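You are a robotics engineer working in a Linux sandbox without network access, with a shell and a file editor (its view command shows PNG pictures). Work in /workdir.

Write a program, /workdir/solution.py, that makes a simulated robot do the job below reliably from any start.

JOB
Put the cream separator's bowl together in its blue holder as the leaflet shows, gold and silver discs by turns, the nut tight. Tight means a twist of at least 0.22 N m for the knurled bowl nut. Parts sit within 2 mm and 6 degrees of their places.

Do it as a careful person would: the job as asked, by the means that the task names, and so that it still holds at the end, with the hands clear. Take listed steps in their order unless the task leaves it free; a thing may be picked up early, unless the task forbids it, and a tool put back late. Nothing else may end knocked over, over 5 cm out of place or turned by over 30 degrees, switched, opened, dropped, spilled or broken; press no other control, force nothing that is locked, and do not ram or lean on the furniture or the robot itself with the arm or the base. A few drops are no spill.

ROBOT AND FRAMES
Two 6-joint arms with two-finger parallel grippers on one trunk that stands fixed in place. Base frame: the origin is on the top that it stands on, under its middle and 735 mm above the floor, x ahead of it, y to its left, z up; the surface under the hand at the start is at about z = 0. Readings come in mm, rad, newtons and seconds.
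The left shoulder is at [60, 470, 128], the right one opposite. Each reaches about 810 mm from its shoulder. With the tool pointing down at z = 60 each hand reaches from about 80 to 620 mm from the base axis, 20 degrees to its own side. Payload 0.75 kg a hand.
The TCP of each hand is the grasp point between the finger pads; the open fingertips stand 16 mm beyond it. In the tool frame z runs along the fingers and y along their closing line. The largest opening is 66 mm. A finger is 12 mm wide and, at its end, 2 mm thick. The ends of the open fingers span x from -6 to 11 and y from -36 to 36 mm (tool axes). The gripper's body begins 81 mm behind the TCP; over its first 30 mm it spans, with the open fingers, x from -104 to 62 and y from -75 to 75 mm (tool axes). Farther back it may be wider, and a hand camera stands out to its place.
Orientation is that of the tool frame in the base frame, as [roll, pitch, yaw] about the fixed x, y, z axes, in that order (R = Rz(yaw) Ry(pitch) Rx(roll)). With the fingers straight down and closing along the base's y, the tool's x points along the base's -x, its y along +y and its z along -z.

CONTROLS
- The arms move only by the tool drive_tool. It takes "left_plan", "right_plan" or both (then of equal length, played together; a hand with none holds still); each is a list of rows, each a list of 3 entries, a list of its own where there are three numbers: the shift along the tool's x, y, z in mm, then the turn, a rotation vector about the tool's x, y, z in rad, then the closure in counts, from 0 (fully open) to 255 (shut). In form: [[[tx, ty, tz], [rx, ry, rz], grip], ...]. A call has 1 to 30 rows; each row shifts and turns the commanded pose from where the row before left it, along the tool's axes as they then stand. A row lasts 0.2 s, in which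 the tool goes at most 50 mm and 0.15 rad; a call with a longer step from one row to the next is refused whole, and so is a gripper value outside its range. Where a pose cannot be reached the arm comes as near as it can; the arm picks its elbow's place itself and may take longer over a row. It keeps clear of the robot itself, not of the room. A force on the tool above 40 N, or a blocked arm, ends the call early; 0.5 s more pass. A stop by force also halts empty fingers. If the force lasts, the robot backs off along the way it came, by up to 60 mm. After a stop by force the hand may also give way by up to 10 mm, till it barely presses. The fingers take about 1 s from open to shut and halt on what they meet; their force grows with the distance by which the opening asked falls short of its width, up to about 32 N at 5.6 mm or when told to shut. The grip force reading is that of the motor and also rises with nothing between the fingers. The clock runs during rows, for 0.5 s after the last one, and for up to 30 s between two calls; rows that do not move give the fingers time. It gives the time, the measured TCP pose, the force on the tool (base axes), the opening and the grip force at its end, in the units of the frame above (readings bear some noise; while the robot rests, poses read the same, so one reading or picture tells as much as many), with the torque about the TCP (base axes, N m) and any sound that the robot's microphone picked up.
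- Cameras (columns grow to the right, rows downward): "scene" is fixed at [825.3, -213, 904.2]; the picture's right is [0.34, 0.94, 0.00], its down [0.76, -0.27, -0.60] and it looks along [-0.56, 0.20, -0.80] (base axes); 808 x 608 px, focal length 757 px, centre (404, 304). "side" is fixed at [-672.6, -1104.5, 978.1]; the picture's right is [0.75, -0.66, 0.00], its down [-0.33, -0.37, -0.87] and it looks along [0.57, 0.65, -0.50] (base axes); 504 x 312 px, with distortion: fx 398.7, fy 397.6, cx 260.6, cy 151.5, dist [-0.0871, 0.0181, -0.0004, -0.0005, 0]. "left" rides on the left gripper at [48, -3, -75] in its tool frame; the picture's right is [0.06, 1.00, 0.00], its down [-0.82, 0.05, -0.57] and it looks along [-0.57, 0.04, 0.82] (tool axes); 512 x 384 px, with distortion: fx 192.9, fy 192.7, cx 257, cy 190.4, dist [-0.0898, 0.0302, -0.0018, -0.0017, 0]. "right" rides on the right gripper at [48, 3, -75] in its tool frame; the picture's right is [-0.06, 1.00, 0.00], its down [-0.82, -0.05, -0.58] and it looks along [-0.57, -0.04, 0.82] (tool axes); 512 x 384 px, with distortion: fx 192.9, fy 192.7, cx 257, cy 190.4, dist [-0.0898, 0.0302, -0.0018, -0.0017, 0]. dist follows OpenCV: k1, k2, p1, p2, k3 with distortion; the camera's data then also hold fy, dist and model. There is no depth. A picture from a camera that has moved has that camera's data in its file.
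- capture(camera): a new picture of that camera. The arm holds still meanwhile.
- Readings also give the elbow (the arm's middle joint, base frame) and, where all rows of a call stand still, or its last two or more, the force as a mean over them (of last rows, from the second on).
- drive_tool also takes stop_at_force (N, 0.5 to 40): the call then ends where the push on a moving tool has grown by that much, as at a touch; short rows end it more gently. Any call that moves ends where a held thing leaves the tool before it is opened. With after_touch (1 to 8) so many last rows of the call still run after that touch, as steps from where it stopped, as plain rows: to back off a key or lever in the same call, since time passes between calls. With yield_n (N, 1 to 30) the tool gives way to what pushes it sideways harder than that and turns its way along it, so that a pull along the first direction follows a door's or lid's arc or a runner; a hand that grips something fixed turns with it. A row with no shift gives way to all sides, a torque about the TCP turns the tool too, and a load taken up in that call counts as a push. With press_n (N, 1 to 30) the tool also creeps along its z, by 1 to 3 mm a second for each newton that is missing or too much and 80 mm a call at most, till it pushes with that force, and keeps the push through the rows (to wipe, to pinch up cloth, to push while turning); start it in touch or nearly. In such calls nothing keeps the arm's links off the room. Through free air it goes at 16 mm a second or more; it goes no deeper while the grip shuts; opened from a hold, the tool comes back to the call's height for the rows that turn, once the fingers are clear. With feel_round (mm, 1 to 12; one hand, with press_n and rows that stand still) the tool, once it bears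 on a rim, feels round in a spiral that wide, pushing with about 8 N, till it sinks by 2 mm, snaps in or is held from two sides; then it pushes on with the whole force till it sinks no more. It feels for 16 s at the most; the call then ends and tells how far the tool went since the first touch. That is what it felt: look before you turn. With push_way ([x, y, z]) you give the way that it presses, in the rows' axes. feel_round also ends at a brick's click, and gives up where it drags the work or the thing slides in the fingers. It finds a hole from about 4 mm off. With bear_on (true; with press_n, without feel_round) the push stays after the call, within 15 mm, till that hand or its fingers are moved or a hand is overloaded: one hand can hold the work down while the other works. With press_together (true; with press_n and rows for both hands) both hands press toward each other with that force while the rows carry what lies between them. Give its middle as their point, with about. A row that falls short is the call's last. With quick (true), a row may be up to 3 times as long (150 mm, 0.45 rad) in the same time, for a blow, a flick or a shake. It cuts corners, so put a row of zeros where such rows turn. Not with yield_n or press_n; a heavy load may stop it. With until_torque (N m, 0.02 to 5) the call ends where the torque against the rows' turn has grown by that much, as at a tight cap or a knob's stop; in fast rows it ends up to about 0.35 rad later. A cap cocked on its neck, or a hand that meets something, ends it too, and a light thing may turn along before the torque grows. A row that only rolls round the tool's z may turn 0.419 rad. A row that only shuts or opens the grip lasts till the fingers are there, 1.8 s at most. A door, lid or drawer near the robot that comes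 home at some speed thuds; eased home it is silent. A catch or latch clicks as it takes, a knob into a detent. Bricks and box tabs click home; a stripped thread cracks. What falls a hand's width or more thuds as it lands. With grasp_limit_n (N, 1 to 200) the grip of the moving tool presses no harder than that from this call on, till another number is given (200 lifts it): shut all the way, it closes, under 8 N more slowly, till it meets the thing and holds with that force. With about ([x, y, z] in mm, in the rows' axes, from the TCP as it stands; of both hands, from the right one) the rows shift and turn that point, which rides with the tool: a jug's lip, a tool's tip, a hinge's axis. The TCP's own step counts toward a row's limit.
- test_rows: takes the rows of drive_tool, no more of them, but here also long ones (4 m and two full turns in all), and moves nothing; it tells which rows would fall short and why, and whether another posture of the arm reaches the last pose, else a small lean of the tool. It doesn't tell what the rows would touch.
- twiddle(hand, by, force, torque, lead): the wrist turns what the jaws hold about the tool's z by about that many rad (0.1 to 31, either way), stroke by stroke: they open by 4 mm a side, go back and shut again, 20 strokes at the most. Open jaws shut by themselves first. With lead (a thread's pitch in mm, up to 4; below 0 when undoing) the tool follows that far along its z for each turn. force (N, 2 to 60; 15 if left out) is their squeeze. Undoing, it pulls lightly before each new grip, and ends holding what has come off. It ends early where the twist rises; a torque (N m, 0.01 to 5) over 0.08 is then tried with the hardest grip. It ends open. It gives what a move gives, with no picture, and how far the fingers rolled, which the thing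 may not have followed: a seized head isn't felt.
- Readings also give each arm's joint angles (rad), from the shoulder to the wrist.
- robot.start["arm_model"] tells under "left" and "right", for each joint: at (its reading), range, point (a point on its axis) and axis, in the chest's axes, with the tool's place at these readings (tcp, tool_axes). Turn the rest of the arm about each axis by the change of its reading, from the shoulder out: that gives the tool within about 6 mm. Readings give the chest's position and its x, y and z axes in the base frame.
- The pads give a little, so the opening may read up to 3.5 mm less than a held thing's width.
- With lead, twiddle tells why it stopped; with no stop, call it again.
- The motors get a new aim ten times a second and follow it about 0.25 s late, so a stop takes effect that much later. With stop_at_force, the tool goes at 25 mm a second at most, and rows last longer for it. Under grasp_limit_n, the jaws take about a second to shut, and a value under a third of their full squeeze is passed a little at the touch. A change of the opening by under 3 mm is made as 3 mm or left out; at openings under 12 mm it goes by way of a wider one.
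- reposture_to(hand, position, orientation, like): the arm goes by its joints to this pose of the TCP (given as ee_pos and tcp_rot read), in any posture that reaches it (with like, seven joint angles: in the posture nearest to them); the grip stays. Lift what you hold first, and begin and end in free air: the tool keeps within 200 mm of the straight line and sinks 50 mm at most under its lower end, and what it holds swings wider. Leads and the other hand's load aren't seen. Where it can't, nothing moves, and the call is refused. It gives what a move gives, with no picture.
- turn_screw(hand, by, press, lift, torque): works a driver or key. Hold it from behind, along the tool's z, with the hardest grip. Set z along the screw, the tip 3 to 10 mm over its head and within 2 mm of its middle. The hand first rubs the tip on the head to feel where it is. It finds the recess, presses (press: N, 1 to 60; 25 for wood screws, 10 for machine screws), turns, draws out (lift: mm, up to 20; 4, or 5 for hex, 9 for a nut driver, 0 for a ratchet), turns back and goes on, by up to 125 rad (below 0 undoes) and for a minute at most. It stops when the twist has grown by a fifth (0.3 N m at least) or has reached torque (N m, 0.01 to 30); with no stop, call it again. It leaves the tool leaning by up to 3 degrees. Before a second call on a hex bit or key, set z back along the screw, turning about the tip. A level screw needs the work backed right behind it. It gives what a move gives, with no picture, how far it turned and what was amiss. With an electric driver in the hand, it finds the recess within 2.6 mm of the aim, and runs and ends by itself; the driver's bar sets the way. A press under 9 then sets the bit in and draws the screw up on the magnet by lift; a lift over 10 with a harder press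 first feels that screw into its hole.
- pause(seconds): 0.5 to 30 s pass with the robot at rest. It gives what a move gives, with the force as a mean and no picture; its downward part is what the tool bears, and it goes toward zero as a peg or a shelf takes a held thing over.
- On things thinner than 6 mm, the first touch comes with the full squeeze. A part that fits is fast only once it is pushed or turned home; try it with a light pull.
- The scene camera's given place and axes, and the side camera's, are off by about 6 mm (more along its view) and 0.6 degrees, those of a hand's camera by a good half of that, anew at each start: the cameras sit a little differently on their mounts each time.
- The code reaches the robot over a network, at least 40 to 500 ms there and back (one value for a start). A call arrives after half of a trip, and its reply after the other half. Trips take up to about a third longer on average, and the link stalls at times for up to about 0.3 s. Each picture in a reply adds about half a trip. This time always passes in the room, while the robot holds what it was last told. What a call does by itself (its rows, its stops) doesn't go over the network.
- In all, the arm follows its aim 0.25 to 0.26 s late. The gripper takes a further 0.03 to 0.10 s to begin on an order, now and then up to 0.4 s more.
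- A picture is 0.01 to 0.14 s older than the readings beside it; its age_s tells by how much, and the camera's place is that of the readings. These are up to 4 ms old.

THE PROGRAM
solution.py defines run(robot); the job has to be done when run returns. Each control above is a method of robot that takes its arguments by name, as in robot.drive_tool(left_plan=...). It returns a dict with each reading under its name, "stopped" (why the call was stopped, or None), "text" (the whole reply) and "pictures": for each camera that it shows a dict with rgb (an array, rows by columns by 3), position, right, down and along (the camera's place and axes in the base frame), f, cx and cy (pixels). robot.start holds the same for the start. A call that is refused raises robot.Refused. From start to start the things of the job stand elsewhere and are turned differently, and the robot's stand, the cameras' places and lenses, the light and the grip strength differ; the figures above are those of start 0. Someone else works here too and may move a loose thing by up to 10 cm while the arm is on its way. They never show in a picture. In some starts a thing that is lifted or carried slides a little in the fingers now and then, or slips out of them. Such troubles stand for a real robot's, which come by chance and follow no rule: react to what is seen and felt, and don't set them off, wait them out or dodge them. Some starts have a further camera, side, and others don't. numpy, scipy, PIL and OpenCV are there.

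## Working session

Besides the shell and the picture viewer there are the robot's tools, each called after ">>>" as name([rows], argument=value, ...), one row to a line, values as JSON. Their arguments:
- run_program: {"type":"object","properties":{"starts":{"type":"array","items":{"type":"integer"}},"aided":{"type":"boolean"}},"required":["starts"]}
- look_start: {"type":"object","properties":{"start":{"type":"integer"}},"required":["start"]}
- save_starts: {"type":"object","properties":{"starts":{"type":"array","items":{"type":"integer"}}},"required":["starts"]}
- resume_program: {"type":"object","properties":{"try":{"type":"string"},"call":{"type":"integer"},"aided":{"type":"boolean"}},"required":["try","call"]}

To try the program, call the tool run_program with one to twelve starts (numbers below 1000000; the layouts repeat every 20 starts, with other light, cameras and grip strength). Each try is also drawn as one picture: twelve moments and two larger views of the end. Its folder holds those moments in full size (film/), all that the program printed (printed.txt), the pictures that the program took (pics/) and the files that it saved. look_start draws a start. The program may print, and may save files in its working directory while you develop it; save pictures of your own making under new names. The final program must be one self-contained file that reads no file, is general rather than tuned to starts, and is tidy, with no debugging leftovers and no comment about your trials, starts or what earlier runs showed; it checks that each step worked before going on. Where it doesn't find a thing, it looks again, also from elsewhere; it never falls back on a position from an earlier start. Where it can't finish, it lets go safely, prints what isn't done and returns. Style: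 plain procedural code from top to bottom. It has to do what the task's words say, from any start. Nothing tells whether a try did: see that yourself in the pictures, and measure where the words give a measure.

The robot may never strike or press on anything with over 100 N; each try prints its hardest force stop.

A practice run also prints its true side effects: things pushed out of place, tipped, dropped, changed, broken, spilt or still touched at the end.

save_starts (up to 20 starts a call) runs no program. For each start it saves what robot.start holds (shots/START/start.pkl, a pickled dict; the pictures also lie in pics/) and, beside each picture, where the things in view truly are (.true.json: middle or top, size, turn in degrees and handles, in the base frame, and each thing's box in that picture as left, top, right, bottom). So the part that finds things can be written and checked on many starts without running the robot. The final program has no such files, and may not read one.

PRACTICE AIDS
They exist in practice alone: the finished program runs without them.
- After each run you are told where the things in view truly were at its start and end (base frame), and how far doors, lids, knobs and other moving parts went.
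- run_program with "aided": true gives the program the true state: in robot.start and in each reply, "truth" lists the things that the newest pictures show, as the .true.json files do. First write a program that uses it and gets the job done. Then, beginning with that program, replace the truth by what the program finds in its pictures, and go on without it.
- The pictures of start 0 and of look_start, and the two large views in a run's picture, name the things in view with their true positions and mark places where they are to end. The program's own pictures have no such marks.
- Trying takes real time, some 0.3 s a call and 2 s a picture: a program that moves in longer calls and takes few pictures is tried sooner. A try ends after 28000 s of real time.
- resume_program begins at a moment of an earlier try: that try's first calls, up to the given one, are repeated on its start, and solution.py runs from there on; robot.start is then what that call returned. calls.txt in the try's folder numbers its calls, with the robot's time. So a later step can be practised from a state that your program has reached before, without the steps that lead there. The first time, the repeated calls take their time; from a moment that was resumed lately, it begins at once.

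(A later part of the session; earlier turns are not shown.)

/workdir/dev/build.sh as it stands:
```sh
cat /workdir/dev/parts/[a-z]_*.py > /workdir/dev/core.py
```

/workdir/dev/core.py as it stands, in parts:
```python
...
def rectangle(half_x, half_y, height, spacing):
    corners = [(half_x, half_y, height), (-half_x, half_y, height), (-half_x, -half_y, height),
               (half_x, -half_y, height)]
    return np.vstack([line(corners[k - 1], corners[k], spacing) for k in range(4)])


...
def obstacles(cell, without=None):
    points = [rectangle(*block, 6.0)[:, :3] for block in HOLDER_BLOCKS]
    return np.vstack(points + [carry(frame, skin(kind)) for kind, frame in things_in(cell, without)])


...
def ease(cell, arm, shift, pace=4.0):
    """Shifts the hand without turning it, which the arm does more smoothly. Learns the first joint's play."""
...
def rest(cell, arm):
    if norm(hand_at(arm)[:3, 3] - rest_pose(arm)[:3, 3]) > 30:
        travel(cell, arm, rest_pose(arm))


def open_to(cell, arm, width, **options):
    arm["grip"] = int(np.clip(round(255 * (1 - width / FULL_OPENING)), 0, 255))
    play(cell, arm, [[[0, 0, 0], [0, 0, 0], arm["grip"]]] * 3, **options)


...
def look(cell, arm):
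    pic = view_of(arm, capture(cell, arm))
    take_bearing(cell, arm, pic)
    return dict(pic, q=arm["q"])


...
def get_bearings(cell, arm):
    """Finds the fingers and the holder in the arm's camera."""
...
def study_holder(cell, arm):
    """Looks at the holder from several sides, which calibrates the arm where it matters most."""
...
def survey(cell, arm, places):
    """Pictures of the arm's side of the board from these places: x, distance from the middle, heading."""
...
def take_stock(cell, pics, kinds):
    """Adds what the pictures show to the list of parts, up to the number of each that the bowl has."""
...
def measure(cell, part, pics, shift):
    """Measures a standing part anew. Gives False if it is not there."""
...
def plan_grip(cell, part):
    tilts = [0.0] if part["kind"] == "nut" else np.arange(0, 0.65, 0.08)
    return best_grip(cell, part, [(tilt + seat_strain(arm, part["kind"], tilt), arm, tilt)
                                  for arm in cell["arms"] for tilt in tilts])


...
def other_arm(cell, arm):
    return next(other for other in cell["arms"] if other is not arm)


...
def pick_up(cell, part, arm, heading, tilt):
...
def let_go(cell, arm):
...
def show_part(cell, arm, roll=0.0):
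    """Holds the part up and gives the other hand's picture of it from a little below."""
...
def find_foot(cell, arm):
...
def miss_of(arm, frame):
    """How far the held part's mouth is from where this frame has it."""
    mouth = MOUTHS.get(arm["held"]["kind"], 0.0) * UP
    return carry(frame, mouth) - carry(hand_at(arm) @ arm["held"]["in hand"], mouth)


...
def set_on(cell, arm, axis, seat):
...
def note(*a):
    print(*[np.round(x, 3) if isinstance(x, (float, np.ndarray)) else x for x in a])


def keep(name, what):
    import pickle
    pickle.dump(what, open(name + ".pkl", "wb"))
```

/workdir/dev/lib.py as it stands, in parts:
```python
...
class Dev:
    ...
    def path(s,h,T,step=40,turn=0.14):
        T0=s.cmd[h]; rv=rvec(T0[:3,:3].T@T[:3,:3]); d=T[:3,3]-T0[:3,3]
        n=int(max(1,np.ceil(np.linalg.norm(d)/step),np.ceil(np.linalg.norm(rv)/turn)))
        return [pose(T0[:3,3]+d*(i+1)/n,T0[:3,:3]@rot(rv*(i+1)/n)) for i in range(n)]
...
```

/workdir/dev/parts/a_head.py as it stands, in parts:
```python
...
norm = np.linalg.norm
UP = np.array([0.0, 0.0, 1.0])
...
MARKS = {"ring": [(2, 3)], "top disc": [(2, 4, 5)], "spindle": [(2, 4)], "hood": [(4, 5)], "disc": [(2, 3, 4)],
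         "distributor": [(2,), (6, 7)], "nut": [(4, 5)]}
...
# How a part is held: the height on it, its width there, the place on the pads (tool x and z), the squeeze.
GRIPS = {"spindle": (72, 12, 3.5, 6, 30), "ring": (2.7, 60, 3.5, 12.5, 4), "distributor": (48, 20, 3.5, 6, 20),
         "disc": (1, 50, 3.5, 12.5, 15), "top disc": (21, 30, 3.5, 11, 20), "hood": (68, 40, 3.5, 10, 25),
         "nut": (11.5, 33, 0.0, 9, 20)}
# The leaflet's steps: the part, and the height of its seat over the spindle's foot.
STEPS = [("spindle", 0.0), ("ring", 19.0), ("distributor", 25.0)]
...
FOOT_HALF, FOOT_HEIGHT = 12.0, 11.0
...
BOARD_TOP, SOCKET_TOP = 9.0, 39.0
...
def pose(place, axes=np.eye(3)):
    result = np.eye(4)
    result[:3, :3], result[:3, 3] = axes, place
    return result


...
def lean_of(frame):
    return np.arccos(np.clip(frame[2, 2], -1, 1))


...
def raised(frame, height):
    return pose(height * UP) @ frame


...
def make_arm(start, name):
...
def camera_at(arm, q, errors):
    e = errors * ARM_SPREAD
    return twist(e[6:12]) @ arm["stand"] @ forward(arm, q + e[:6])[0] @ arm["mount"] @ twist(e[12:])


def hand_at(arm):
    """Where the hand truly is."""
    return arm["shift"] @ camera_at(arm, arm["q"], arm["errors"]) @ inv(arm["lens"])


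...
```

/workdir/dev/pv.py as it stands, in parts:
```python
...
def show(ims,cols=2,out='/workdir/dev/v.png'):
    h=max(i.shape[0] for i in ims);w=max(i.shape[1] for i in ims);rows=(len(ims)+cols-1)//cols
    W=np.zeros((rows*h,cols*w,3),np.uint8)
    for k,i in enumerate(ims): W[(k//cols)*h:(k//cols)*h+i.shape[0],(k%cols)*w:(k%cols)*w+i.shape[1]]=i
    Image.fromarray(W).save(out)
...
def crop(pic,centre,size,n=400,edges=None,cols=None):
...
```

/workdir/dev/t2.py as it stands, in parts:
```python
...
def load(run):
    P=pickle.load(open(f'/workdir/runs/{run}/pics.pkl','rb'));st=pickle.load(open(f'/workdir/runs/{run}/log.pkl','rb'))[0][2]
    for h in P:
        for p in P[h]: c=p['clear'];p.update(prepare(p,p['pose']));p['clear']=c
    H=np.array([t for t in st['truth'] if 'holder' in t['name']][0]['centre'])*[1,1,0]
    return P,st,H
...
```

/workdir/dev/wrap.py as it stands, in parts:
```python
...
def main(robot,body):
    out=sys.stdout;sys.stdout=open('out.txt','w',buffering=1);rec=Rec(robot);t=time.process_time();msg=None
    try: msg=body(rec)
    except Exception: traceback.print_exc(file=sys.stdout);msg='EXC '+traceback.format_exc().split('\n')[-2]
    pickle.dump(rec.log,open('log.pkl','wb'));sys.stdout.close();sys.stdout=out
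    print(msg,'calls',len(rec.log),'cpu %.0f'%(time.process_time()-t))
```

```bash
cd /workdir; cat dev/parts/e_find.py dev/parts/f_handle.py; cat solution.py; cat dev/wrap.py dev/pv.py
```

```text
# ---------------------------------------------------------------- finding parts

def fit_part(pics, kind, guess, things, shift, lean, reaches=(4, 3, 2, 2, 1.5, 1.5)):
    """Fits a part that is expected within about this shift and lean of the guess."""
    middle = pose(carry(guess, np.max(PROFILES[kind], axis=0)[1] / 2 * UP))
    spread = np.r_[np.ones(3) * shift, np.ones(3) * lean]

    def placed(u):
        return middle @ twist(u * spread) @ inv(middle) @ guess

    def edges_seen(frame, eye):
        return unhidden(part_edges(kind, frame, eye), frame, eye, things)

    u, _, support, count = fit(pics, edges_seen, placed, np.zeros(6), reaches)
    return placed(u), support if count > 30 else 0.0


def colour_of(pics, kind, frame, things):
    """How red and how yellow a part's upper face is, against the grey of the board."""
    (r0, z0), (r1, z1) = (PROFILES[kind][k] for k in FACES[kind])
    face = np.vstack([circle(r0 + t * (r1 - r0), z0 + t * (z1 - z0)) for t in (0.35, 0.65)])
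    board = np.c_[grid(span(140, 20), span(430, 20)) + BOARD_MIDDLE, np.full(15 * 43, BOARD_TOP)]
    tints = []
    for pic in pics:
        eye, logs = pic["pose"][:3, 3], []
        for points in (carry(frame, unhidden(face, frame, eye, things + [(kind, frame)])[:, :3]), board):
            pixels, _, clear = in_picture(pic, carry(inv(pic["pose"]), points), UP)
            if clear.sum() > 8:
                logs.append(np.log(sample(pic["rgb"], pixels[clear]) + 10.0))
        if len(logs) == 2:
            tints.append(np.median(-np.diff(logs[0]), axis=0) - np.median(-np.diff(logs[1]), axis=0))
    if not tints:
        return None
    red, yellow = np.median(tints, axis=0)
    return red, yellow


def name_of(pics, kind, frame, things):
    """What a part of this shape is called, by its colour; None if no part has that colour."""
    colour = colour_of(pics, kind, frame, things)
    if colour is None:
        return None
    red, yellow = colour
    shade = "blue" if red < -0.2 else "red" if red > 0.25 + yellow / 2 else "gold" if yellow > 0.3 else "silver"
    return NAMES.get((kind, shade))


def in_the_open(places, things):
    """Which places lie on or beside the board, but not in the holder or in one of the things."""
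    free = np.all(np.abs(places[:, :2] - BOARD_MIDDLE) < BOARD_HALF + 130, axis=1)
    free &= np.any(np.abs(places[:, :2]) > HOLDER_BLOCKS[-1][:2], axis=1)
    free &= (places[:, 0] < LEAFLET_FOOT - 15) | (np.abs(places[:, 1]) > LEAFLET_HALF - 50)
    for kind, frame in things:
        free &= norm(places[:, :2] - frame[:2, 3], axis=1) > np.max(PROFILES[kind], axis=0)[0]
    return free


def likely_places(pic, kind, marks, things):
    """Where one picture may show these circles of an upright part: the match and the part's place."""
    edges = np.vstack([circle(*PROFILES[kind][k])[::2] for k in marks])
    pixels, top = 2 * np.argwhere(pic["clear"][::2, ::2])[:, ::-1], edges[:, 2].max()
    places = np.vstack([on_plane(pic, pixels, height + top) - top * UP
                        for height in STANDING_HEIGHTS.get(kind, (BOARD_TOP,))])
    places = places[in_the_open(places, things) & (norm(places - pic["pose"][:3, 3], axis=1) < 440)]
    if not len(places):
        return []
    totals, counts = scan(pic, edges, shifted(np.eye(4), places), 1.0)
    scores, best = totals / np.maximum(counts, 0.8 * len(edges)), []
    while len(best) < (9 if kind == "disc" else 4) and scores.max() > 0.3:
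        best.append((scores.max(), places[scores.argmax()], top))
        scores[norm(places[:, :2] - best[-1][1][:2], axis=1) < 20] = -1
    return best


def best_views(pics, point):
    showing = [pic for pic in pics if in_picture(pic, carry(inv(pic["pose"]), point[None]), UP)[2][0]]
    return sorted(showing, key=lambda pic: norm(pic["pose"][:3, 3] - point))[:3]


def likely_lean(pics, kind, place, pivot):
    """The pose of a part that stands here and may lean about a point at this height on its axis."""
    middle = pose(place + pivot * UP)
    leans = grid(span(0.36, 0.06), span(0.36, 0.06), [0.0])
    leans = np.array([middle @ pose(np.zeros(3), turn(lean)) @ pose(-pivot * UP) for lean in leans])
    frames = np.vstack([pose(drop * UP) @ leans for drop in (0, -4, -9)])
    scores = sum(scan(pic, part_edges(kind, pose(place), pic["pose"][:3, 3]), frames, 1.5)[0] for pic in pics)
    return frames[np.argmax(scores)]


def search(pics, kind, things):
    """The parts of this shape that the pictures show besides the things, the clearest first."""
    places = [found for pic in pics for marks in MARKS[kind] for found in likely_places(pic, kind, marks, things)]
    tried, fits = [], []
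    for _, place, pivot in sorted(places, key=lambda found: -found[0]):
        views = best_views(pics, place + pivot * UP)
        if views and all(norm(place + pivot * UP - other) > 4 for other in tried):
            tried.append(place + pivot * UP)
            guesses = [pose(place), likely_lean(views, kind, place, pivot)]
            frame, support = max((fit_part(views, kind, guess, things, 5.0, 0.06) for guess in guesses),
                                 key=lambda result: result[1])
            name = name_of(views, kind, frame, things)
            support -= 0.12 / len(views) + 0.2 * lean_of(frame)
            if name and support > 0.5 and lean_of(frame) < 0.45 and -6 < frame[2, 3] < 35:
                fits.append({"name": name, "kind": kind, "frame": frame, "support": support})
    parts = []
    for part in sorted(fits, key=lambda part: -part["support"]):
        if all(norm(part["frame"][:2, 3] - other["frame"][:2, 3]) > 35 for other in parts):
            parts.append(part)
    return parts


def take_stock(cell, pics, kinds):
    """Adds what the pictures show to the list of parts, up to the number of each that the bowl has."""
    wanted = [name for name, _ in STEPS]
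    for kind in kinds:
        for part in search(pics, kind, things_in(cell)):
            if sum(other["name"] == part["name"] for other in cell["parts"]) < wanted.count(part["name"]):
                cell["parts"].append(part)


def upright(frame):
    return pose(frame[:3, 3], turn_between(frame[:3, 2], UP) @ frame[:3, :3])


def plainest(fits):
    """The first of these fits that is about as good as the best."""
    best = max(support for _, support in fits)
    return next(result for result in fits if result[1] > best - 0.04)


def measure(cell, part, pics, shift):
    """Measures a standing part anew. Gives False if it is not there."""
    kind, things = part["kind"], things_in(cell, part)
    reaches = (8, 6, 4, 3, 2, 1.5, 1.5) if shift > 2 else (3, 2, 1.5, 1.5)
    loose = fit_part(pics, kind, part["frame"], things, shift, 0.08, reaches)
    fits = [fit_part(pics, kind, upright(start), things, shift, 0.001, reaches) for start in (part["frame"], loose[0])]
    frame, support = plainest(fits + [loose])
    if support < 0.55:
        return False
    part["frame"] = frame
    return True


# ---------------------------------------------------------------- choosing a grip

def grip_pose(kind, frame, heading, tilt):
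    height, _, pad_x, pad_z, _ = GRIPS[kind]
    axes = turn_between(UP, frame[:3, 2]) @ hand_axes(heading, tilt)
    return pose(carry(frame, height * UP) - axes @ [pad_x, 0, pad_z], axes)


def hover_height(kind):
    return max(45.0, np.max(PROFILES[kind], axis=0)[1] - GRIPS[kind][0] + 30)


def strain(arm, hands):
    """A cost for how nearly these poses stretch the arm out; infinite if one is out of reach."""
    postures = [posture_for(arm, hand) for hand in hands]
    if any(q is None for q in postures):
        return np.inf
    return max(3 * max(0, 1.0 - q[2]) ** 2 + 3 * max(0, 0.5 - abs(q[4])) for q in postures)


def seat_strain(arm, kind, tilt):
    top = pose((SOCKET_TOP - FOOT_HEIGHT + ENTRIES[kind][0] + 25) * UP)
    rolls = (-0.8, 0.8) if kind == "spindle" else (0.0,)
    return strain(arm, [grip_pose(kind, top, heading_to(arm, np.zeros(3)) + roll, tilt) for roll in rolls])


def best_grip(cell, part, choices):
    """The best way to take a part, from choices of (cost, arm, tilt): the arm, the heading and the tilt."""
    kind, frame, points = part["kind"], part["frame"], obstacles(cell, part)
    ways = [(cost + 0.1 * abs(roll), arm, heading_to(arm, frame[:3, 3]) + roll, tilt)
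            for cost, arm, tilt in choices if cost < np.inf for roll in span(2.8, 0.2)]
    least, best = np.inf, None
    for cost, arm, heading, tilt in sorted(ways, key=lambda way: way[0]):
        if cost < least:
            hand = grip_pose(kind, frame, heading, tilt)
            hands = [pose(share * hover_height(kind) * frame[:3, 2]) @ hand for share in (0, 0.5, 1)]
            cost += strain(arm, hands[::2])
        if cost < least:
            room = min(room_for(hand, FULL_OPENING, points) for hand in hands)
            cost += 0.1 * max(0, 12 - room) if room > 2 else np.inf
        if cost < least:
            least, best = cost, (arm, heading, tilt)
    return best


def plan_grip(cell, part):
    tilts = [0.0] if part["kind"] == "nut" else np.arange(0, 0.65, 0.08)
    return best_grip(cell, part, [(tilt + seat_strain(arm, part["kind"], tilt), arm, tilt)
                                  for arm in cell["arms"] for tilt in tilts])


# ---------------------------------------------------------------- taking parts

def other_arm(cell, arm):
    return next(other for other in cell["arms"] if other is not arm)


def check_hold(cell, arm):
    """Looks, and measures how the held part sits in the hand."""
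    part, pic = arm["held"], look(cell, arm)
    hand, things = pic["pose"] @ inv(arm["lens"]), things_in(cell, part)
    guess = hand @ part["in hand"]
    frame, support = plainest([fit_part([pic], part["kind"], guess, things, 0.4, 0.008, (3, 2, 1.5, 1.5)),
                               fit_part([pic], part["kind"], guess, things, 4.0, 0.15, (10, 8, 6, 4, 3, 2, 1.5, 1.5))])
    note("hold", part["name"], support, twist_of(inv(hand) @ frame @ inv(part["in hand"]) ), arm["width"], twist_of(arm["shift"] @ pose(hand[:3,3]))[:3]-hand[:3,3])
    if support < 0.45 or arm["width"] < GRIPS[part["kind"]][1] - 8:
        raise Trouble(f"the {part['name']} is not in the hand")
    part["frame"], part["in hand"] = frame, inv(hand) @ frame


def pick_up(cell, part, arm, heading, tilt):
    kind = part["kind"]
    height, width, pad_x, pad_z, squeeze = GRIPS[kind]

    def over(distance):
        return pose(distance * part["frame"][:3, 2]) @ grip_pose(kind, part["frame"], heading, tilt)

    rest(cell, other_arm(cell, arm))
    travel(cell, arm, over(hover_height(kind)))
    pics = [look(cell, arm)]
    if not measure(cell, part, pics, 5.0):
        raise Trouble(f"the {part['name']} is not where it was")
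    move(cell, arm, over(hover_height(kind) - 25), 10.0)
    pics.append(look(cell, arm))
    if not measure(cell, part, pics, 1.5):
        raise Trouble(f"the {part['name']} is not where it was")
    note("pick", part["name"], arm["name"], heading, tilt, part["frame"][:3, 3], lean_of(part["frame"]))
    for distance in (11, 5, 0, 0, 0):
        miss = over(distance)[:3, 3] - hand_at(arm)[:3, 3]
        if distance or norm(miss) > 0.9:
            ease(cell, arm, miss)
    note("  at", over(0)[:3, 3] - hand_at(arm)[:3, 3])
    open_to(cell, arm, 0.0, grasp_limit_n=squeeze)
    in_hand = inv(hand_at(arm)) @ part["frame"]
    part["in hand"] = pose([0, -carry(in_hand, height * UP)[1], 0]) @ in_hand
    arm["held"] = part
    check_hold(cell, arm)
    move(cell, arm, pose(25 * part["frame"][:3, 2]) @ hand_at(arm), 5.0)
    check_hold(cell, arm)


def let_go(cell, arm):
    part = arm["held"]
    part["frame"] = hand_at(arm) @ part["in hand"]
    arm["held"] = None
    open_to(cell, arm, GRIPS[part["kind"]][1] + 14)
    move(cell, arm, raised(hand_at(arm), 25), 6.0)
    open_to(cell, arm, FULL_OPENING)


# ---------------------------------------------------------------- the spindle's square foot

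def foot_edges(frame, eye):
    corners = FOOT_HALF * np.array([[1, 1, 0], [-1, 1, 0], [-1, -1, 0], [1, -1, 0]])
    edges = np.vstack([line(corner, corner + FOOT_HEIGHT * UP, 1.0) for corner in corners]
                      + [rectangle(FOOT_HALF, FOOT_HALF, 0.0, 1.5)])
    eye = carry(inv(frame), eye)
    hidden = block_hides((FOOT_HALF, FOOT_HALF, FOOT_HEIGHT), edges[:, :3] - 0.05 * UP, eye)
    return edges[~hidden & ~part_hides("spindle", np.eye(4), edges[:, :3], eye)]


def show_part(cell, arm, roll=0.0):
    """Holds the part up and gives the other hand's picture of it from a little below."""
    part, other = arm["held"], other_arm(cell, arm)
    place = np.array([-70, (shoulder_of(arm)[1] + shoulder_of(other)[1]) / 2, 215])
    travel(cell, arm, within_reach(arm, hand_for(part, pose(place), heading_to(arm, place) + roll)))
    check_hold(cell, arm)
    heading = heading_to(other, part["frame"][:3, 3])
    axes = hand_axes(heading, 0.68)
    eye = part["frame"][:3, 3] - turn(heading * UP) @ [185, 0, 42]
    travel(cell, other, pose(eye - axes @ other["lens"][:3, 3], axes))
    return look(cell, other)


def find_foot(cell, arm):
    part = arm["held"]
    pic = show_part(cell, arm)
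    frame, support = fit_part([pic], "spindle", part["frame"], [], 2.0, 0.01, (5, 4, 3, 2, 1.5, 1.5))
    turns = span(np.pi / 4, 0.02)
    scores = []
    for angle in turns:
        turned = frame @ pose(np.zeros(3), turn(angle * UP))
        total, count = scan(pic, foot_edges(turned, pic["pose"][:3, 3]), turned[None], 0.5)
        scores.append(total[0] / max(count[0], 20))
    note("foot", support, frame[:3, 3] - part["frame"][:3, 3], np.array(scores)[::3])
    keep("foot", (pic, frame))
    part["in hand"] = part["in hand"] @ pose(np.zeros(3), turn(turns[np.argmax(scores)] * UP))
    rest(cell, other_arm(cell, arm))


# ---------------------------------------------------------------- setting parts on

def hand_for(part, frame, heading):
    """The hand's pose that holds the part at this frame, but for a turn about the part's axis."""
    swing = wrapped(heading - heading_of(frame @ inv(part["in hand"])))
    if part["kind"] == "spindle" and frame[2, 3] < 200:
        swing -= wrapped(swing, np.pi / 2)
    return frame @ pose(np.zeros(3), turn(swing * UP)) @ inv(part["in hand"])


def miss_of(arm, frame):
    """How far the held part's mouth is from where this frame has it."""
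    mouth = MOUTHS.get(arm["held"]["kind"], 0.0) * UP
    return carry(frame, mouth) - carry(hand_at(arm) @ arm["held"]["in hand"], mouth)


MOUTHS = {"disc": 9.0, "top disc": 9.0, "hood": 69.0}


def set_on(cell, arm, axis, seat):
    part = arm["held"]
    near, entry = ENTRIES[part["kind"]]
    heading = heading_to(arm, axis[:3, 3])
    travel(cell, arm, hand_for(part, raised(axis, near + 30), heading))
    check_hold(cell, arm)
    move(cell, arm, hand_for(part, raised(axis, near + 16), heading), 6.0)
    check_hold(cell, arm)
    heights = [near + 8] + list(np.arange(near + 2, entry + 9, -12.0)) + [entry + 4.5]
    for height in heights:
        ease(cell, arm, miss_of(arm, raised(axis, height)))
        note("  ease", height, miss_of(arm, raised(axis, height)), lean_of(hand_at(arm) @ part["in hand"]))
    check_hold(cell, arm)
    for height in (entry + 3, entry + 2, entry + 1.5, entry + 1, entry + 1):
        miss = miss_of(arm, raised(axis, height))
        if norm(miss[:2]) < 0.4:
            break
        ease(cell, arm, miss)
        note("  fine", height, miss_of(arm, raised(axis, height)), arm["play"][0] * 1000)
    height = entry - 5
    while True:
        height = max(height, seat + 1)
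        ease(cell, arm, miss_of(arm, raised(axis, height)), 2.0)
        note("  down", height, miss_of(arm, raised(axis, height)), lean_of(hand_at(arm) @ part["in hand"]))
        if height == seat + 1 or miss_of(arm, raised(axis, height))[2] < -6:
            break
        height -= 12
    check_hold(cell, arm)


def note(*a):
    print(*[np.round(x, 3) if isinstance(x, (float, np.ndarray)) else x for x in a])


def keep(name, what):
    import pickle
    pickle.dump(what, open(name + ".pkl", "wb"))
import sys; sys.path.insert(0,'/workdir/dev')
import wrap,pickle
from core import *
def tr(robot,H):
    T=[l[2]['truth'] for l in robot.log if l[2].get('truth')][-1]
    print('   TRUE #%d'%(len(robot.log)-1),[(t['name'][-10:],(np.array(t['centre'])-H)[:2].tolist(),t['foot_top_z'],t['tilt'],t['yaw']) for t in T if 'separ' not in t['name'] and norm((np.array(t['centre'])-H)[:2])<60][-3:])
def body(robot):
    H=np.array([t for t in robot.start['truth'] if 'holder' in t['name']][0]['centre'])*[1,1,0]
    cell={'robot':robot,'parts':[],'arms':[make_arm(robot.start,n) for n in('left','right')]}
    for arm in cell['arms']: get_bearings(cell,arm)
    pics={}
    for arm in cell['arms']:
        rest(cell,other_arm(cell,arm))
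        P=study_holder(cell,arm)+survey(cell,arm,[(130,240,0.2),(60,330,0),(0,200,0),(-70,320,0),(-120,200,-0.1)])
        for p in P:p['pose']=camera_at(arm,p['q'],arm['errors'])
        pics[arm['name']]=P
    for kind in MARKS: take_stock(cell,pics['left' if 'disc' in kind else 'right'],[kind])
    print([(p['name'],p['frame'][:3,3].round(),round(p['support'],2)) for p in cell['parts']])
    axis=pose((SOCKET_TOP-FOOT_HEIGHT)*UP)
    for name,seat in STEPS[:-1]:
        part=min([p for p in cell['parts'] if p['name']==name and 'done' not in p],key=lambda p:norm(p['frame'][:2,3]))
        arm,heading,tilt=plan_grip(cell,part)
        print('=====',name,'#',len(robot.log))
        pick_up(cell,part,arm,heading,tilt)
        if name=='spindle': find_foot(cell,arm);tr(robot,H)
        elif name in('distributor','top disc','hood') or seat==28: keep(name,(show_part(cell,arm),part['frame']));rest(cell,other_arm(cell,arm))
        set_on(cell,arm,axis,seat);tr(robot,H)
        let_go(cell,arm);part['done']=1
        P=[look(cell,arm)];ok=measure(cell,part,P,3.);print('seated',ok,part['frame'][:3,3]-axis[:3,3],lean_of(part['frame']));tr(robot,H)
        if name=='spindle': axis=pose(np.r_[part['frame'][:2,3],axis[2,3]])
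    return 'ok'
def run(robot): wrap.main(robot,body)
"""Development wrapper: records every call, silences stdout."""
import sys,pickle,time,traceback,copy
sys.path.insert(0,'/workdir/dev')
import numpy as np
np.set_printoptions(precision=2,suppress=True,linewidth=200)
def strip(r):
    r=dict(r)
    if r.get('pictures'): r['pictures']={c:{k:v for k,v in p.items() if k!='rgb'} for c,p in r['pictures'].items()}
    return r
class Rec:
    def __init__(s,robot): s._r=robot;s.start=robot.start;s.Refused=robot.Refused;s.log=[('start',{},strip(robot.start))]
    def __getattr__(s,name):
        f=getattr(s._r,name)
        def call(**kw):
            try: r=f(**kw)
            except s.Refused as e: s.log.append((name,kw,{'refused':str(e)}));print('REFUSED',e);raise
            s.log.append((name,kw,strip(r)))
            if r.get('stopped'):print('#%d STOPPED'%(len(s.log)-1),r['stopped'])
            if name!='capture':
                for line in r['text'].split('\n'):
                    if 'sound' in line.lower() or 'heard' in line.lower():print('#%d'%(len(s.log)-1),line)
            return r
        return call
def main(robot,body):
    out=sys.stdout;sys.stdout=open('out.txt','w',buffering=1);rec=Rec(robot);t=time.process_time();msg=None
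    try: msg=body(rec)
    except Exception: traceback.print_exc(file=sys.stdout);msg='EXC '+traceback.format_exc().split('\n')[-2]
    pickle.dump(rec.log,open('log.pkl','wb'));sys.stdout.close();sys.stdout=out
    print(msg,'calls',len(rec.log),'cpu %.0f'%(time.process_time()-t))
import sys,pickle; sys.path.insert(0,'/workdir/dev')
from core import *
from PIL import Image
np.set_printoptions(precision=2,suppress=True,linewidth=200)
NAMES={'spindle':'bowl spindle','ring':'sealing ring','distributor':'milk distributor','hood':'bowl hood','nut':'knurled bowl nut','top disc':'necked top disc'}
def show(ims,cols=2,out='/workdir/dev/v.png'):
    h=max(i.shape[0] for i in ims);w=max(i.shape[1] for i in ims);rows=(len(ims)+cols-1)//cols
    W=np.zeros((rows*h,cols*w,3),np.uint8)
    for k,i in enumerate(ims): W[(k//cols)*h:(k//cols)*h+i.shape[0],(k%cols)*w:(k%cols)*w+i.shape[1]]=i
    Image.fromarray(W).save(out)
def side_view(pic,base,half=40,z0=-5,z1=115,res=5,lines=True):
    # image on the vertical plane through the axis, facing the camera
    eye=pic['pose'][:3,3];d=eye-base;d[2]=0;d/=norm(d);r=np.cross(UP,d)
    u=np.arange(-half,half,1/res);z=np.arange(z1,z0,-1/res)
    P=base+u[None,:,None]*r+z[:,None,None]*UP
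    uv=project(pic,carry(inv(pic['pose']),P)).astype(np.float32)
    im=cv2.remap(pic['rgb'],uv[...,0],uv[...,1],cv2.INTER_CUBIC)
    if lines:
        for zz in range(0,int(z1),10):
            for uu in range(-40,41,10): cv2.circle(im,(int((uu+half)*res),int((z1-zz)*res)),1,(255,0,0),-1)
    return im
def crop(pic,centre,size,n=400,edges=None,cols=None):
    c=carry(inv(pic['pose']),np.array(centre,float));px=project(pic,c);h=size*pic['f']/norm(c)*(norm(c)/c[2])**.7
    s=n/(2*h);M=np.array([[s,0,n/2-s*px[0]],[0,s,n/2-s*px[1]]])
    im=cv2.warpAffine(pic['rgb'],M,(n,n),flags=cv2.INTER_CUBIC)
    if edges is not None:
        for k,e in enumerate(edges):
            p,_,ok=in_picture(pic,*np.hsplit(carry_edges(inv(pic['pose']),e),2))
            for q in p[ok]: cv2.circle(im,tuple(np.round(M@np.r_[q,1]).astype(int)),1,[(255,0,0),(0,255,0),(0,255,255),(255,0,255)][k%4],-1)
    return im
def base_of(st,H,kind):
    t=[t for t in st['truth'] if t['name']==NAMES[kind]][0]
    return np.r_[t['centre'][:2],t['foot_top_z'][0]]-H
```

View /workdir/start0/pics/000_scene.png

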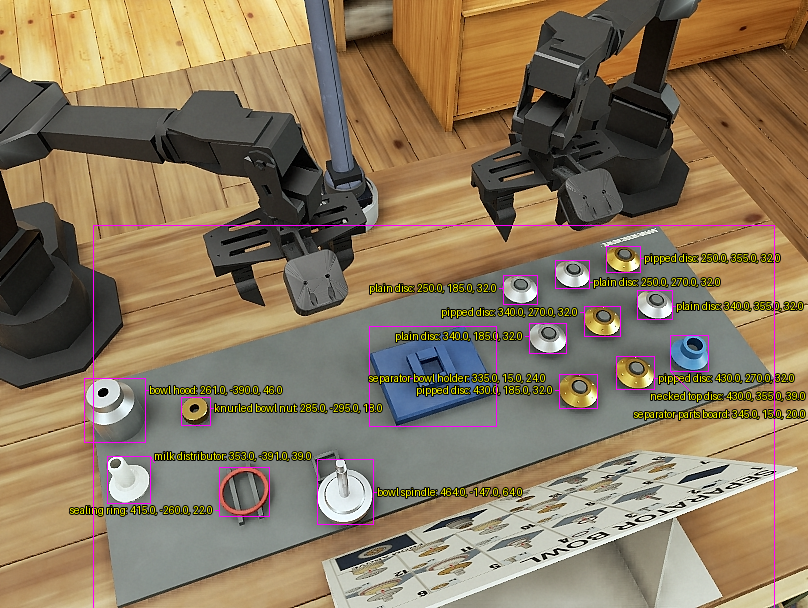

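```bash
cd /workdir; ls runs runs/008_start0 runs/008_start0/pics | head -120; cat runs/008_start0/out.txt | cut -c1-260; ls shots | head -30
```

```text
runs:
002_start0
003_start0
003_start18
003_start3
003_start8
004_start17
004_start9
005_start3
006_start6
006_start7
007_start6
008_start0

runs/008_start0:
calls.txt
film
film.png
foot.pkl
log.pkl
out.txt
pics
printed.txt
solution.py

runs/008_start0/pics:
000_left.json
000_left.png
000_right.json
000_right.png
000_scene.json
000_scene.png
000_side.json
000_side.png
002_left.json
002_left.png
004_right.json
004_right.png
008_left.json
008_left.png
011_left.json
011_left.png
013_left.json
013_left.png
016_left.json
016_left.png
018_left.json
018_left.png
021_left.json
021_left.png
023_left.json
023_left.png
025_left.json
025_left.png
028_left.json
028_left.png
032_right.json
032_right.png
034_right.json
034_right.png
037_right.json
037_right.png
039_right.json
039_right.png
042_right.json
042_right.png
044_right.json
044_right.png
046_right.json
046_right.png
049_right.json
049_right.png
051_right.json
051_right.png
054_right.json
054_right.png
056_right.json
056_right.png
065_right.json
065_right.png
067_right.json
067_right.png
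070_right.json
070_right.png
072_left.json
072_left.png
076_right.json
076_right.png
078_right.json
078_right.png
082_right.json
082_right.png
085_right.json
085_right.png
090_right.json
090_right.png
092_right.json
092_right.png
095_right.json
095_right.png
103_right.json
103_right.png
[('ring', array([  80., -275.,   20.]), np.float64(0.88)), ('top disc', array([ 95., 340.,  27.]), np.float64(0.91)), ('spindle', array([ 129., -162.,    9.]), np.float64(0.79)), ('hood', array([ -74., -405.,    9.]), np.float64(0.77)), ('gold disc', array([  
===== spindle # 43
pick spindle right 0.682 0.24 [ 129.24 -161.87    8.74] 0.0
  at [0.02 1.09 0.66]
hold spindle 0.84578294 [ 0.19 -0.18 -0.19 -0.01  0.01  0.  ] 11.3 [ 0.19 -0.1   0.08]
hold spindle 0.8345481 [ 0.02  0.02  0.06  0.   -0.01 -0.  ] 11.3 [ 0.04 -0.07 -0.03]
hold spindle 0.8590305 [ 0.09  0.05 -0.03  0.   -0.   -0.  ] 11.3 [ 0.07 -0.51  0.23]
foot 0.7508304 [0.08 0.77 0.84] [0.43 0.43 0.47 0.48 0.52 0.52 0.56 0.55 0.42 0.28 0.12 0.07 0.09 0.1  0.13 0.15 0.26 0.36 0.38 0.46 0.46 0.46 0.45 0.43 0.43 0.42 0.43]
   TRUE #60 []
hold spindle 0.89155626 [-0.03  0.03  0.04  0.   -0.   -0.  ] 11.3 [ 0.26 -0.21  0.17]
hold spindle 0.8929198 [ 0.01  0.01 -0.01 -0.    0.    0.  ] 11.3 [0.06 0.02 0.04]
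  ease 19 [ 0.16 -0.05 -0.97] 0.004
  ease 15.5 [-0.15 -0.05 -1.66] 0.006
hold spindle 0.9040904 [ 0.01 -0.02 -0.01 -0.   -0.    0.  ] 11.3 [ 0.33 -0.3  -0.17]
  down 6 [-0.8   0.44 -2.85] 0.01
  down 1.0 [-0.53 -0.42 -2.64] 0.014
hold spindle 0.86545515 [ 0.06 -0.   -0.01  0.   -0.   -0.  ] 11.3 [ 0.48 -0.07  0.15]
   TRUE #70 [('wl spindle', [0.0, -1.0], [31.0, 142.0], 1, 90.0)]
seated True [ 0.39  0.2  -0.43] 0.00018998050228002678
   TRUE #74 [('wl spindle', [0.0, 0.0], [28.0, 137.0], 0, 89.0)]
===== ring # 75
pick ring right 0.541 0.08 [  79.71 -275.15   19.09] 0.0
  at [-1.15 -0.29  0.42]
hold ring 0.28140166 [ 0.15 -0.22  0.35 -0.    0.    0.  ] 43.7 [0. 0. 0.]
Traceback (most recent call last):
  File "/workdir/dev/wrap.py", line 26, in main
    try: msg=body(rec)
             ~~~~^^^^^
  File "solution.py", line 24, in body
    pick_up(cell,part,arm,heading,tilt)
    ~~~~~~~^^^^^^^^^^^^^^^^^^^^^^^^^^^^
  File "/workdir/dev/core.py", line 1050, in pick_up
    check_hold(cell, arm)
    ~~~~~~~~~~^^^^^^^^^^^
  File "/workdir/dev/core.py", line 1020, in check_hold
    raise Trouble(f"the {part['name']} is not in the hand")
core.Trouble: the ring is not in the hand
0
1
10
11
12
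13
14
15
16
17
18
19
2
3
4
5
6
7
8
9
```

```bash
cd /workdir; python3 -c "
import sys; sys.path.insert(0,'dev')
from pv import *
ims=[cv2.resize(np.array(Image.open('runs/008_start0/pics/%s_right.png'%k).convert('RGB'))[60:340,110:410],None,fx=2,fy=2,interpolation=cv2.INTER_CUBIC) for k in ('095','103')]
pic,frame=pickle.load(open('runs/008_start0/foot.pkl','rb'))
ims.append(crop(pic,frame[:3,3]+[0,0,20],50,560))
ims.append(cv2.resize(np.array(Image.open('runs/008_start0/pics/090_right.png').convert('RGB'))[60:340,110:410],None,fx=2,fy=2,interpolation=cv2.INTER_CUBIC))
show(ims)
"; python3 - <<'E'
import pickle
L=pickle.load(open('/workdir/runs/008_start0/log.pkl','rb'))
for m,k,r in L[-9:]:
    print(m,{a:b for a,b in k.items() if 'plan' not in a}, r.get('right_width'),r.get('right_finger_force'),r.get('right_ft_force'))
print(L[-2][2]['text'])
for t in L[0][2]['truth']: print(t)
E
```

```text
drive_tool {} 66.0 0.1 [1.5, 0.4, 2.9]
capture {'camera': 'right'} None None None
drive_tool {} 66.0 0.0 [-0.8, -3.2, 1.1]
drive_tool {} 66.0 0.0 [-3.5, -2.1, 0.9]
drive_tool {} 66.0 0.0 [-2.7, -1.6, 1.7]
drive_tool {} 66.0 0.0 [-2.2, 0.0, 1.9]
drive_tool {} 66.0 0.0 [1.1, 1.1, 3.0]
drive_tool {'grasp_limit_n': 4} 43.7 0.5 [0.7, 1.2, 2.8]
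capture {'camera': 'right'} None None None
time_s: 146.5
left_ee_pos: [284.8, 404.5, 216.8]
left_tcp_rot: [-3.084, -0.033, 2.889]
left_ft_force: [-1.3, -0.5, -0.7]
left_mean force: [-1.22, -0.3, -0.49]
left_moment: [0.0, -0.02, 0.06]
left_width: 66.0
left_finger_force: 0.1
left_joint angles: [0.234, -0.389, 0.0, 2.0, 0.058, 1.567, -0.019]
left_elbow: [3.0, 484.0, 427.9]
right_ee_pos: [418.4, -256.3, 34.0]
right_tcp_rot: [-3.136, 0.087, -2.646]
right_ft_force: [0.7, 1.2, 2.8]
right_mean force: [0.77, 1.42, 2.63]
right_moment: [0.0, 0.11, -0.12]
right_width: 43.7
right_finger_force: 0.5
right_joint angles: [0.543, 0.309, 0.0, 1.834, -0.012, 0.911, 0.054]
right_elbow: [187.0, -393.9, 395.9]
right joints allow a turn about the tool's z of: [2.967, -2.967]
chest position: [0.2, -0.0, 128.0]
chest axes: [[1.0, 0.0, 0.0], [0.0, 1.0, 0.0], [0.0, 0.0, 1.0]]
{'name': 'bowl spindle', 'centre': [464.0, -147.0, 64.0], 'size': [66.0, 66.0, 109.0], 'yaw': 66.0, 'tilt': 0, 'foot_top_z': [9.0, 118.0]}
{'name': 'sealing ring', 'centre': [415.0, -260.0, 22.0], 'size': [60.0, 60.0, 5.0], 'yaw': -90.0, 'tilt': 0, 'foot_top_z': [19.0, 24.0]}
{'name': 'milk distributor', 'centre': [353.0, -391.0, 39.0], 'size': [48.0, 48.0, 60.0], 'yaw': -34.0, 'tilt': 0, 'foot_top_z': [9.0, 69.0]}
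{'name': 'pipped disc', 'centre': [340.0, 270.0, 32.0], 'size': [50.0, 50.0, 12.0], 'yaw': -90.0, 'tilt': 0, 'foot_top_z': [26.0, 38.0]}
{'name': 'plain disc', 'centre': [250.0, 185.0, 32.0], 'size': [50.0, 50.0, 12.0], 'yaw': -90.0, 'tilt': 0, 'foot_top_z': [26.0, 38.0]}
{'name': 'pipped disc', 'centre': [250.0, 355.0, 32.0], 'size': [50.0, 50.0, 12.0], 'yaw': -90.0, 'tilt': 0, 'foot_top_z': [26.0, 38.0]}
{'name': 'plain disc', 'centre': [340.0, 185.0, 32.0], 'size': [50.0, 50.0, 12.0], 'yaw': -90.0, 'tilt': 0, 'foot_top_z': [26.0, 38.0]}
{'name': 'pipped disc', 'centre': [430.0, 270.0, 32.0], 'size': [50.0, 50.0, 12.0], 'yaw': -90.0, 'tilt': 0, 'foot_top_z': [26.0, 38.0]}
{'name': 'plain disc', 'centre': [340.0, 355.0, 32.0], 'size': [50.0, 50.0, 12.0], 'yaw': -90.0, 'tilt': 0, 'foot_top_z': [26.0, 38.0]}
{'name': 'pipped disc', 'centre': [430.0, 185.0, 32.0], 'size': [50.0, 50.0, 12.0], 'yaw': -90.0, 'tilt': 0, 'foot_top_z': [26.0, 38.0]}
{'name': 'plain disc', 'centre': [250.0, 270.0, 32.0], 'size': [50.0, 50.0, 12.0], 'yaw': -90.0, 'tilt': 0, 'foot_top_z': [26.0, 38.0]}
{'name': 'necked top disc', 'centre': [430.0, 355.0, 39.0], 'size': [50.0, 50.0, 26.0], 'yaw': -90.0, 'tilt': 0, 'foot_top_z': [26.0, 52.0]}
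{'name': 'bowl hood', 'centre': [261.0, -390.0, 46.0], 'size': [61.0, 61.0, 74.0], 'yaw': 38.0, 'tilt': 0, 'foot_top_z': [9.0, 84.0]}
{'name': 'knurled bowl nut', 'centre': [285.0, -295.0, 18.0], 'size': [34.0, 34.0, 17.0], 'yaw': -90.0, 'tilt': 0, 'foot_top_z': [9.0, 26.0]}
{'name': 'separator bowl holder', 'centre': [335.0, 15.0, 24.0], 'size': [140.0, 110.0, 30.0], 'yaw': -90.0, 'tilt': 0, 'foot_top_z': [9.0, 39.0]}
{'name': 'separator parts board', 'centre': [345.0, 15.0, 20.0], 'size': [880.0, 300.0, 40.0], 'yaw': -90.0, 'tilt': 0, 'foot_top_z': [0.0, 40.0]}
```

View /workdir/dev/v.png

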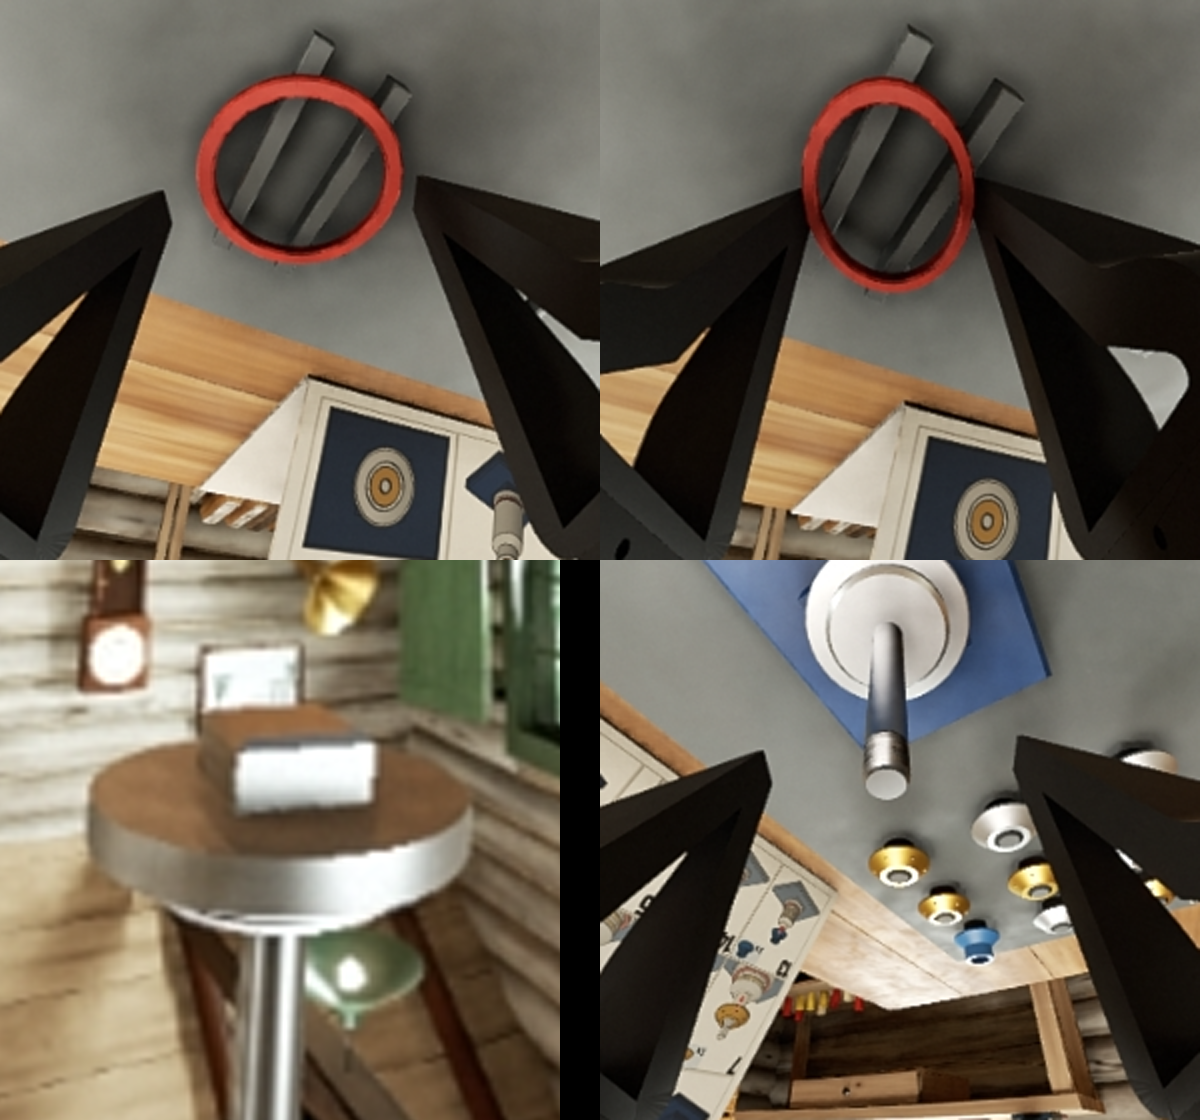

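```bash
cd /workdir; python3 - <<'E'
import re
p='dev/parts/f_handle.py';s=open(p).read()
s=s.replace('''    open_to(cell, arm, 0.0, grasp_limit_n=squeeze)
''','''    open_to(cell, arm, RING_HELD if kind == "ring" else 0.0, grasp_limit_n=squeeze)
''')
s=s.replace('''    if support < 0.45 or arm["width"] < GRIPS[part["kind"]][1] - 8:''','''    if support < 0.25 or arm["width"] < GRIPS[part["kind"]][1] - 8:''')
s=s.replace('''    kind, frame, points = part["kind"], part["frame"], obstacles(cell, part)
''','''    kind, frame, points = part["kind"], part["frame"], obstacles(cell, part)
    if kind == "ring":
        points = np.vstack([points, frame[:3, 3] + rectangle(*RAILS, 0.0, 4.0)[:, :3]])
''')
s=s.replace('''        if height == seat + 1 or miss_of(arm, raised(axis, height))[2] < -6:
            break
        height -= 12
''','''        if height == seat + 1 or miss_of(arm, raised(axis, height))[2] < -6:
            break
        height -= 12
    for _ in range(3):
        before = hand_at(arm)[2, 3]
        ease(cell, arm, -2.5 * UP, 2.0)
        note("  feel", (hand_at(arm) @ part["in hand"])[2, 3] - axis[2, 3], miss_of(arm, axis)[:2])
        if before - hand_at(arm)[2, 3] < 0.7:
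            break
''')
open(p,'w').write(s)
p='dev/parts/a_head.py';s=open(p).read()
s=s.replace('''# The leaflet's steps''','''RING_HELD, RAILS = 57.0, (40.0, 14.0)
# The leaflet's steps''')
s=s.replace('"ring": (2.7, 60, 3.5, 12.5, 4)','"ring": (2.7, 60, 3.5, 12.5, 200)')
open(p,'w').write(s)
E
sh dev/build.sh
cat > solution.py <<'E'
import sys; sys.path.insert(0,'/workdir/dev')
import wrap,pickle
from core import *
def tr(robot,H):
    T=[l[2]['truth'] for l in robot.log if l[2].get('truth')][-1]
    print('   TRUE #%d'%(len(robot.log)-1),[(t['name'][-10:],(np.array(t['centre'])-H)[:2].tolist(),t['foot_top_z'],t['tilt'],t['yaw']) for t in T if 'separ' not in t['name'] and norm((np.array(t['centre'])-H)[:2])<60][-13:])
def body(robot):
    H=np.array([t for t in robot.start['truth'] if 'holder' in t['name']][0]['centre'])*[1,1,0]
    cell={'robot':robot,'parts':[],'arms':[make_arm(robot.start,n) for n in('left','right')]}
    for arm in cell['arms']: get_bearings(cell,arm)
    pics={}
    for arm in cell['arms']:
        rest(cell,other_arm(cell,arm))
        P=study_holder(cell,arm)+survey(cell,arm,[(130,240,0.2),(60,330,0),(0,200,0),(-70,320,0),(-120,200,-0.1)])
        for p in P:p['pose']=camera_at(arm,p['q'],arm['errors'])
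        pics[arm['name']]=P
    for kind in MARKS: take_stock(cell,pics['left' if 'disc' in kind else 'right'],[kind])
    print([(p['name'],p['frame'][:3,3].round().tolist(),round(float(p['support']),2)) for p in cell['parts']])
    axis=pose((SOCKET_TOP-FOOT_HEIGHT)*UP)
    for k,(name,seat) in enumerate(STEPS[:-1]):
        keep('cell%d'%k,({a:b for a,b in cell.items() if a!='robot'},axis,H,len(robot.log)-1))
        part=min([p for p in cell['parts'] if p['name']==name and 'done' not in p],key=lambda p:norm(p['frame'][:2,3]))
        arm,heading,tilt=plan_grip(cell,part)
        print('=====',name,'#',len(robot.log))
        pick_up(cell,part,arm,heading,tilt)
        if name=='spindle': find_foot(cell,arm)
        elif name in('distributor','top disc','hood') or seat==28: keep(name,(show_part(cell,arm),part['frame']));rest(cell,other_arm(cell,arm))
        set_on(cell,arm,axis,seat)
        let_go(cell,arm);part['done']=1
        P=[look(cell,arm)];ok=measure(cell,part,P,3.);print('seated',ok,part['frame'][:3,3]-axis[:3,3],lean_of(part['frame']));tr(robot,H)
        if name=='spindle': axis=pose(np.r_[part['frame'][:2,3],axis[2,3]])
    keep('cell13',({a:b for a,b in cell.items() if a!='robot'},axis,H,len(robot.log)-1))
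    return 'ok'
def run(robot): wrap.main(robot,body)
E
```

```text
(no output)
```

>>> run_program(starts=[0], aided=true)

```text
start 0: the program ran to its end; ended at 157 s after 90 calls; force stops 0; side effects: none; picture: runs/009_start0/film.png
truly, at the start (base frame, mm): bowl spindle middle [464.0, -147.0, 64.0], turned 66.0 degrees; sealing ring middle [415.0, -260.0, 22.0], turned -90.0 degrees; milk distributor middle [353.0, -391.0, 39.0], turned -34.0 degrees; pipped disc middle [340.0, 270.0, 32.0], turned -90.0 degrees; plain disc middle [250.0, 185.0, 32.0], turned -90.0 degrees; pipped disc middle [250.0, 355.0, 32.0], turned -90.0 degrees; plain disc middle [340.0, 185.0, 32.0], turned -90.0 degrees; pipped disc middle [430.0, 270.0, 32.0], turned -90.0 degrees; plain disc middle [340.0, 355.0, 32.0], turned -90.0 degrees; pipped disc middle [430.0, 185.0, 32.0], turned -90.0 degrees; plain disc middle [250.0, 270.0, 32.0], turned -90.0 degrees; necked top disc middle [430.0, 355.0, 39.0], turned -90.0 degrees; bowl hood middle [261.0, -390.0, 46.0], turned 38.0 degrees; knurled bowl nut middle [285.0, -295.0, 18.0], turned -90.0 degrees; separator bowl holder middle [335.0, 15.0, 24.0], turned -90.0 degrees; separator parts board middle [345.0, 15.0, 20.0], turned -90.0 degrees
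truly, at the end (base frame, mm): bowl spindle middle [335.0, 16.0, 94.0], turned 131.0 degrees; sealing ring middle [412.0, -264.0, 22.0], turned -88.0 degrees; milk distributor middle [353.0, -391.0, 39.0], turned -34.0 degrees; pipped disc middle [340.0, 270.0, 32.0], turned -90.0 degrees; plain disc middle [250.0, 185.0, 32.0], turned -90.0 degrees; pipped disc middle [250.0, 355.0, 32.0], turned -90.0 degrees; plain disc middle [340.0, 185.0, 32.0], turned -90.0 degrees; pipped disc middle [430.0, 270.0, 32.0], turned -90.0 degrees; plain disc middle [340.0, 355.0, 32.0], turned -90.0 degrees; pipped disc middle [430.0, 185.0, 32.0], turned -90.0 degrees; plain disc middle [250.0, 270.0, 32.0], turned -90.0 degrees; necked top disc middle [430.0, 355.0, 39.0], turned -90.0 degrees; bowl hood middle [261.0, -390.0, 46.0], turned 38.0 degrees; knurled bowl nut middle [285.0, -295.0, 18.0], turned -90.0 degrees; separator bowl holder middle [335.0, 15.0, 24.0], turned -90.0 degrees; separator parts board middle [345.0, 15.0, 20.0], turned -90.0 degrees
EXC core.Trouble: the ring is not in the hand calls 91 cpu 57
```

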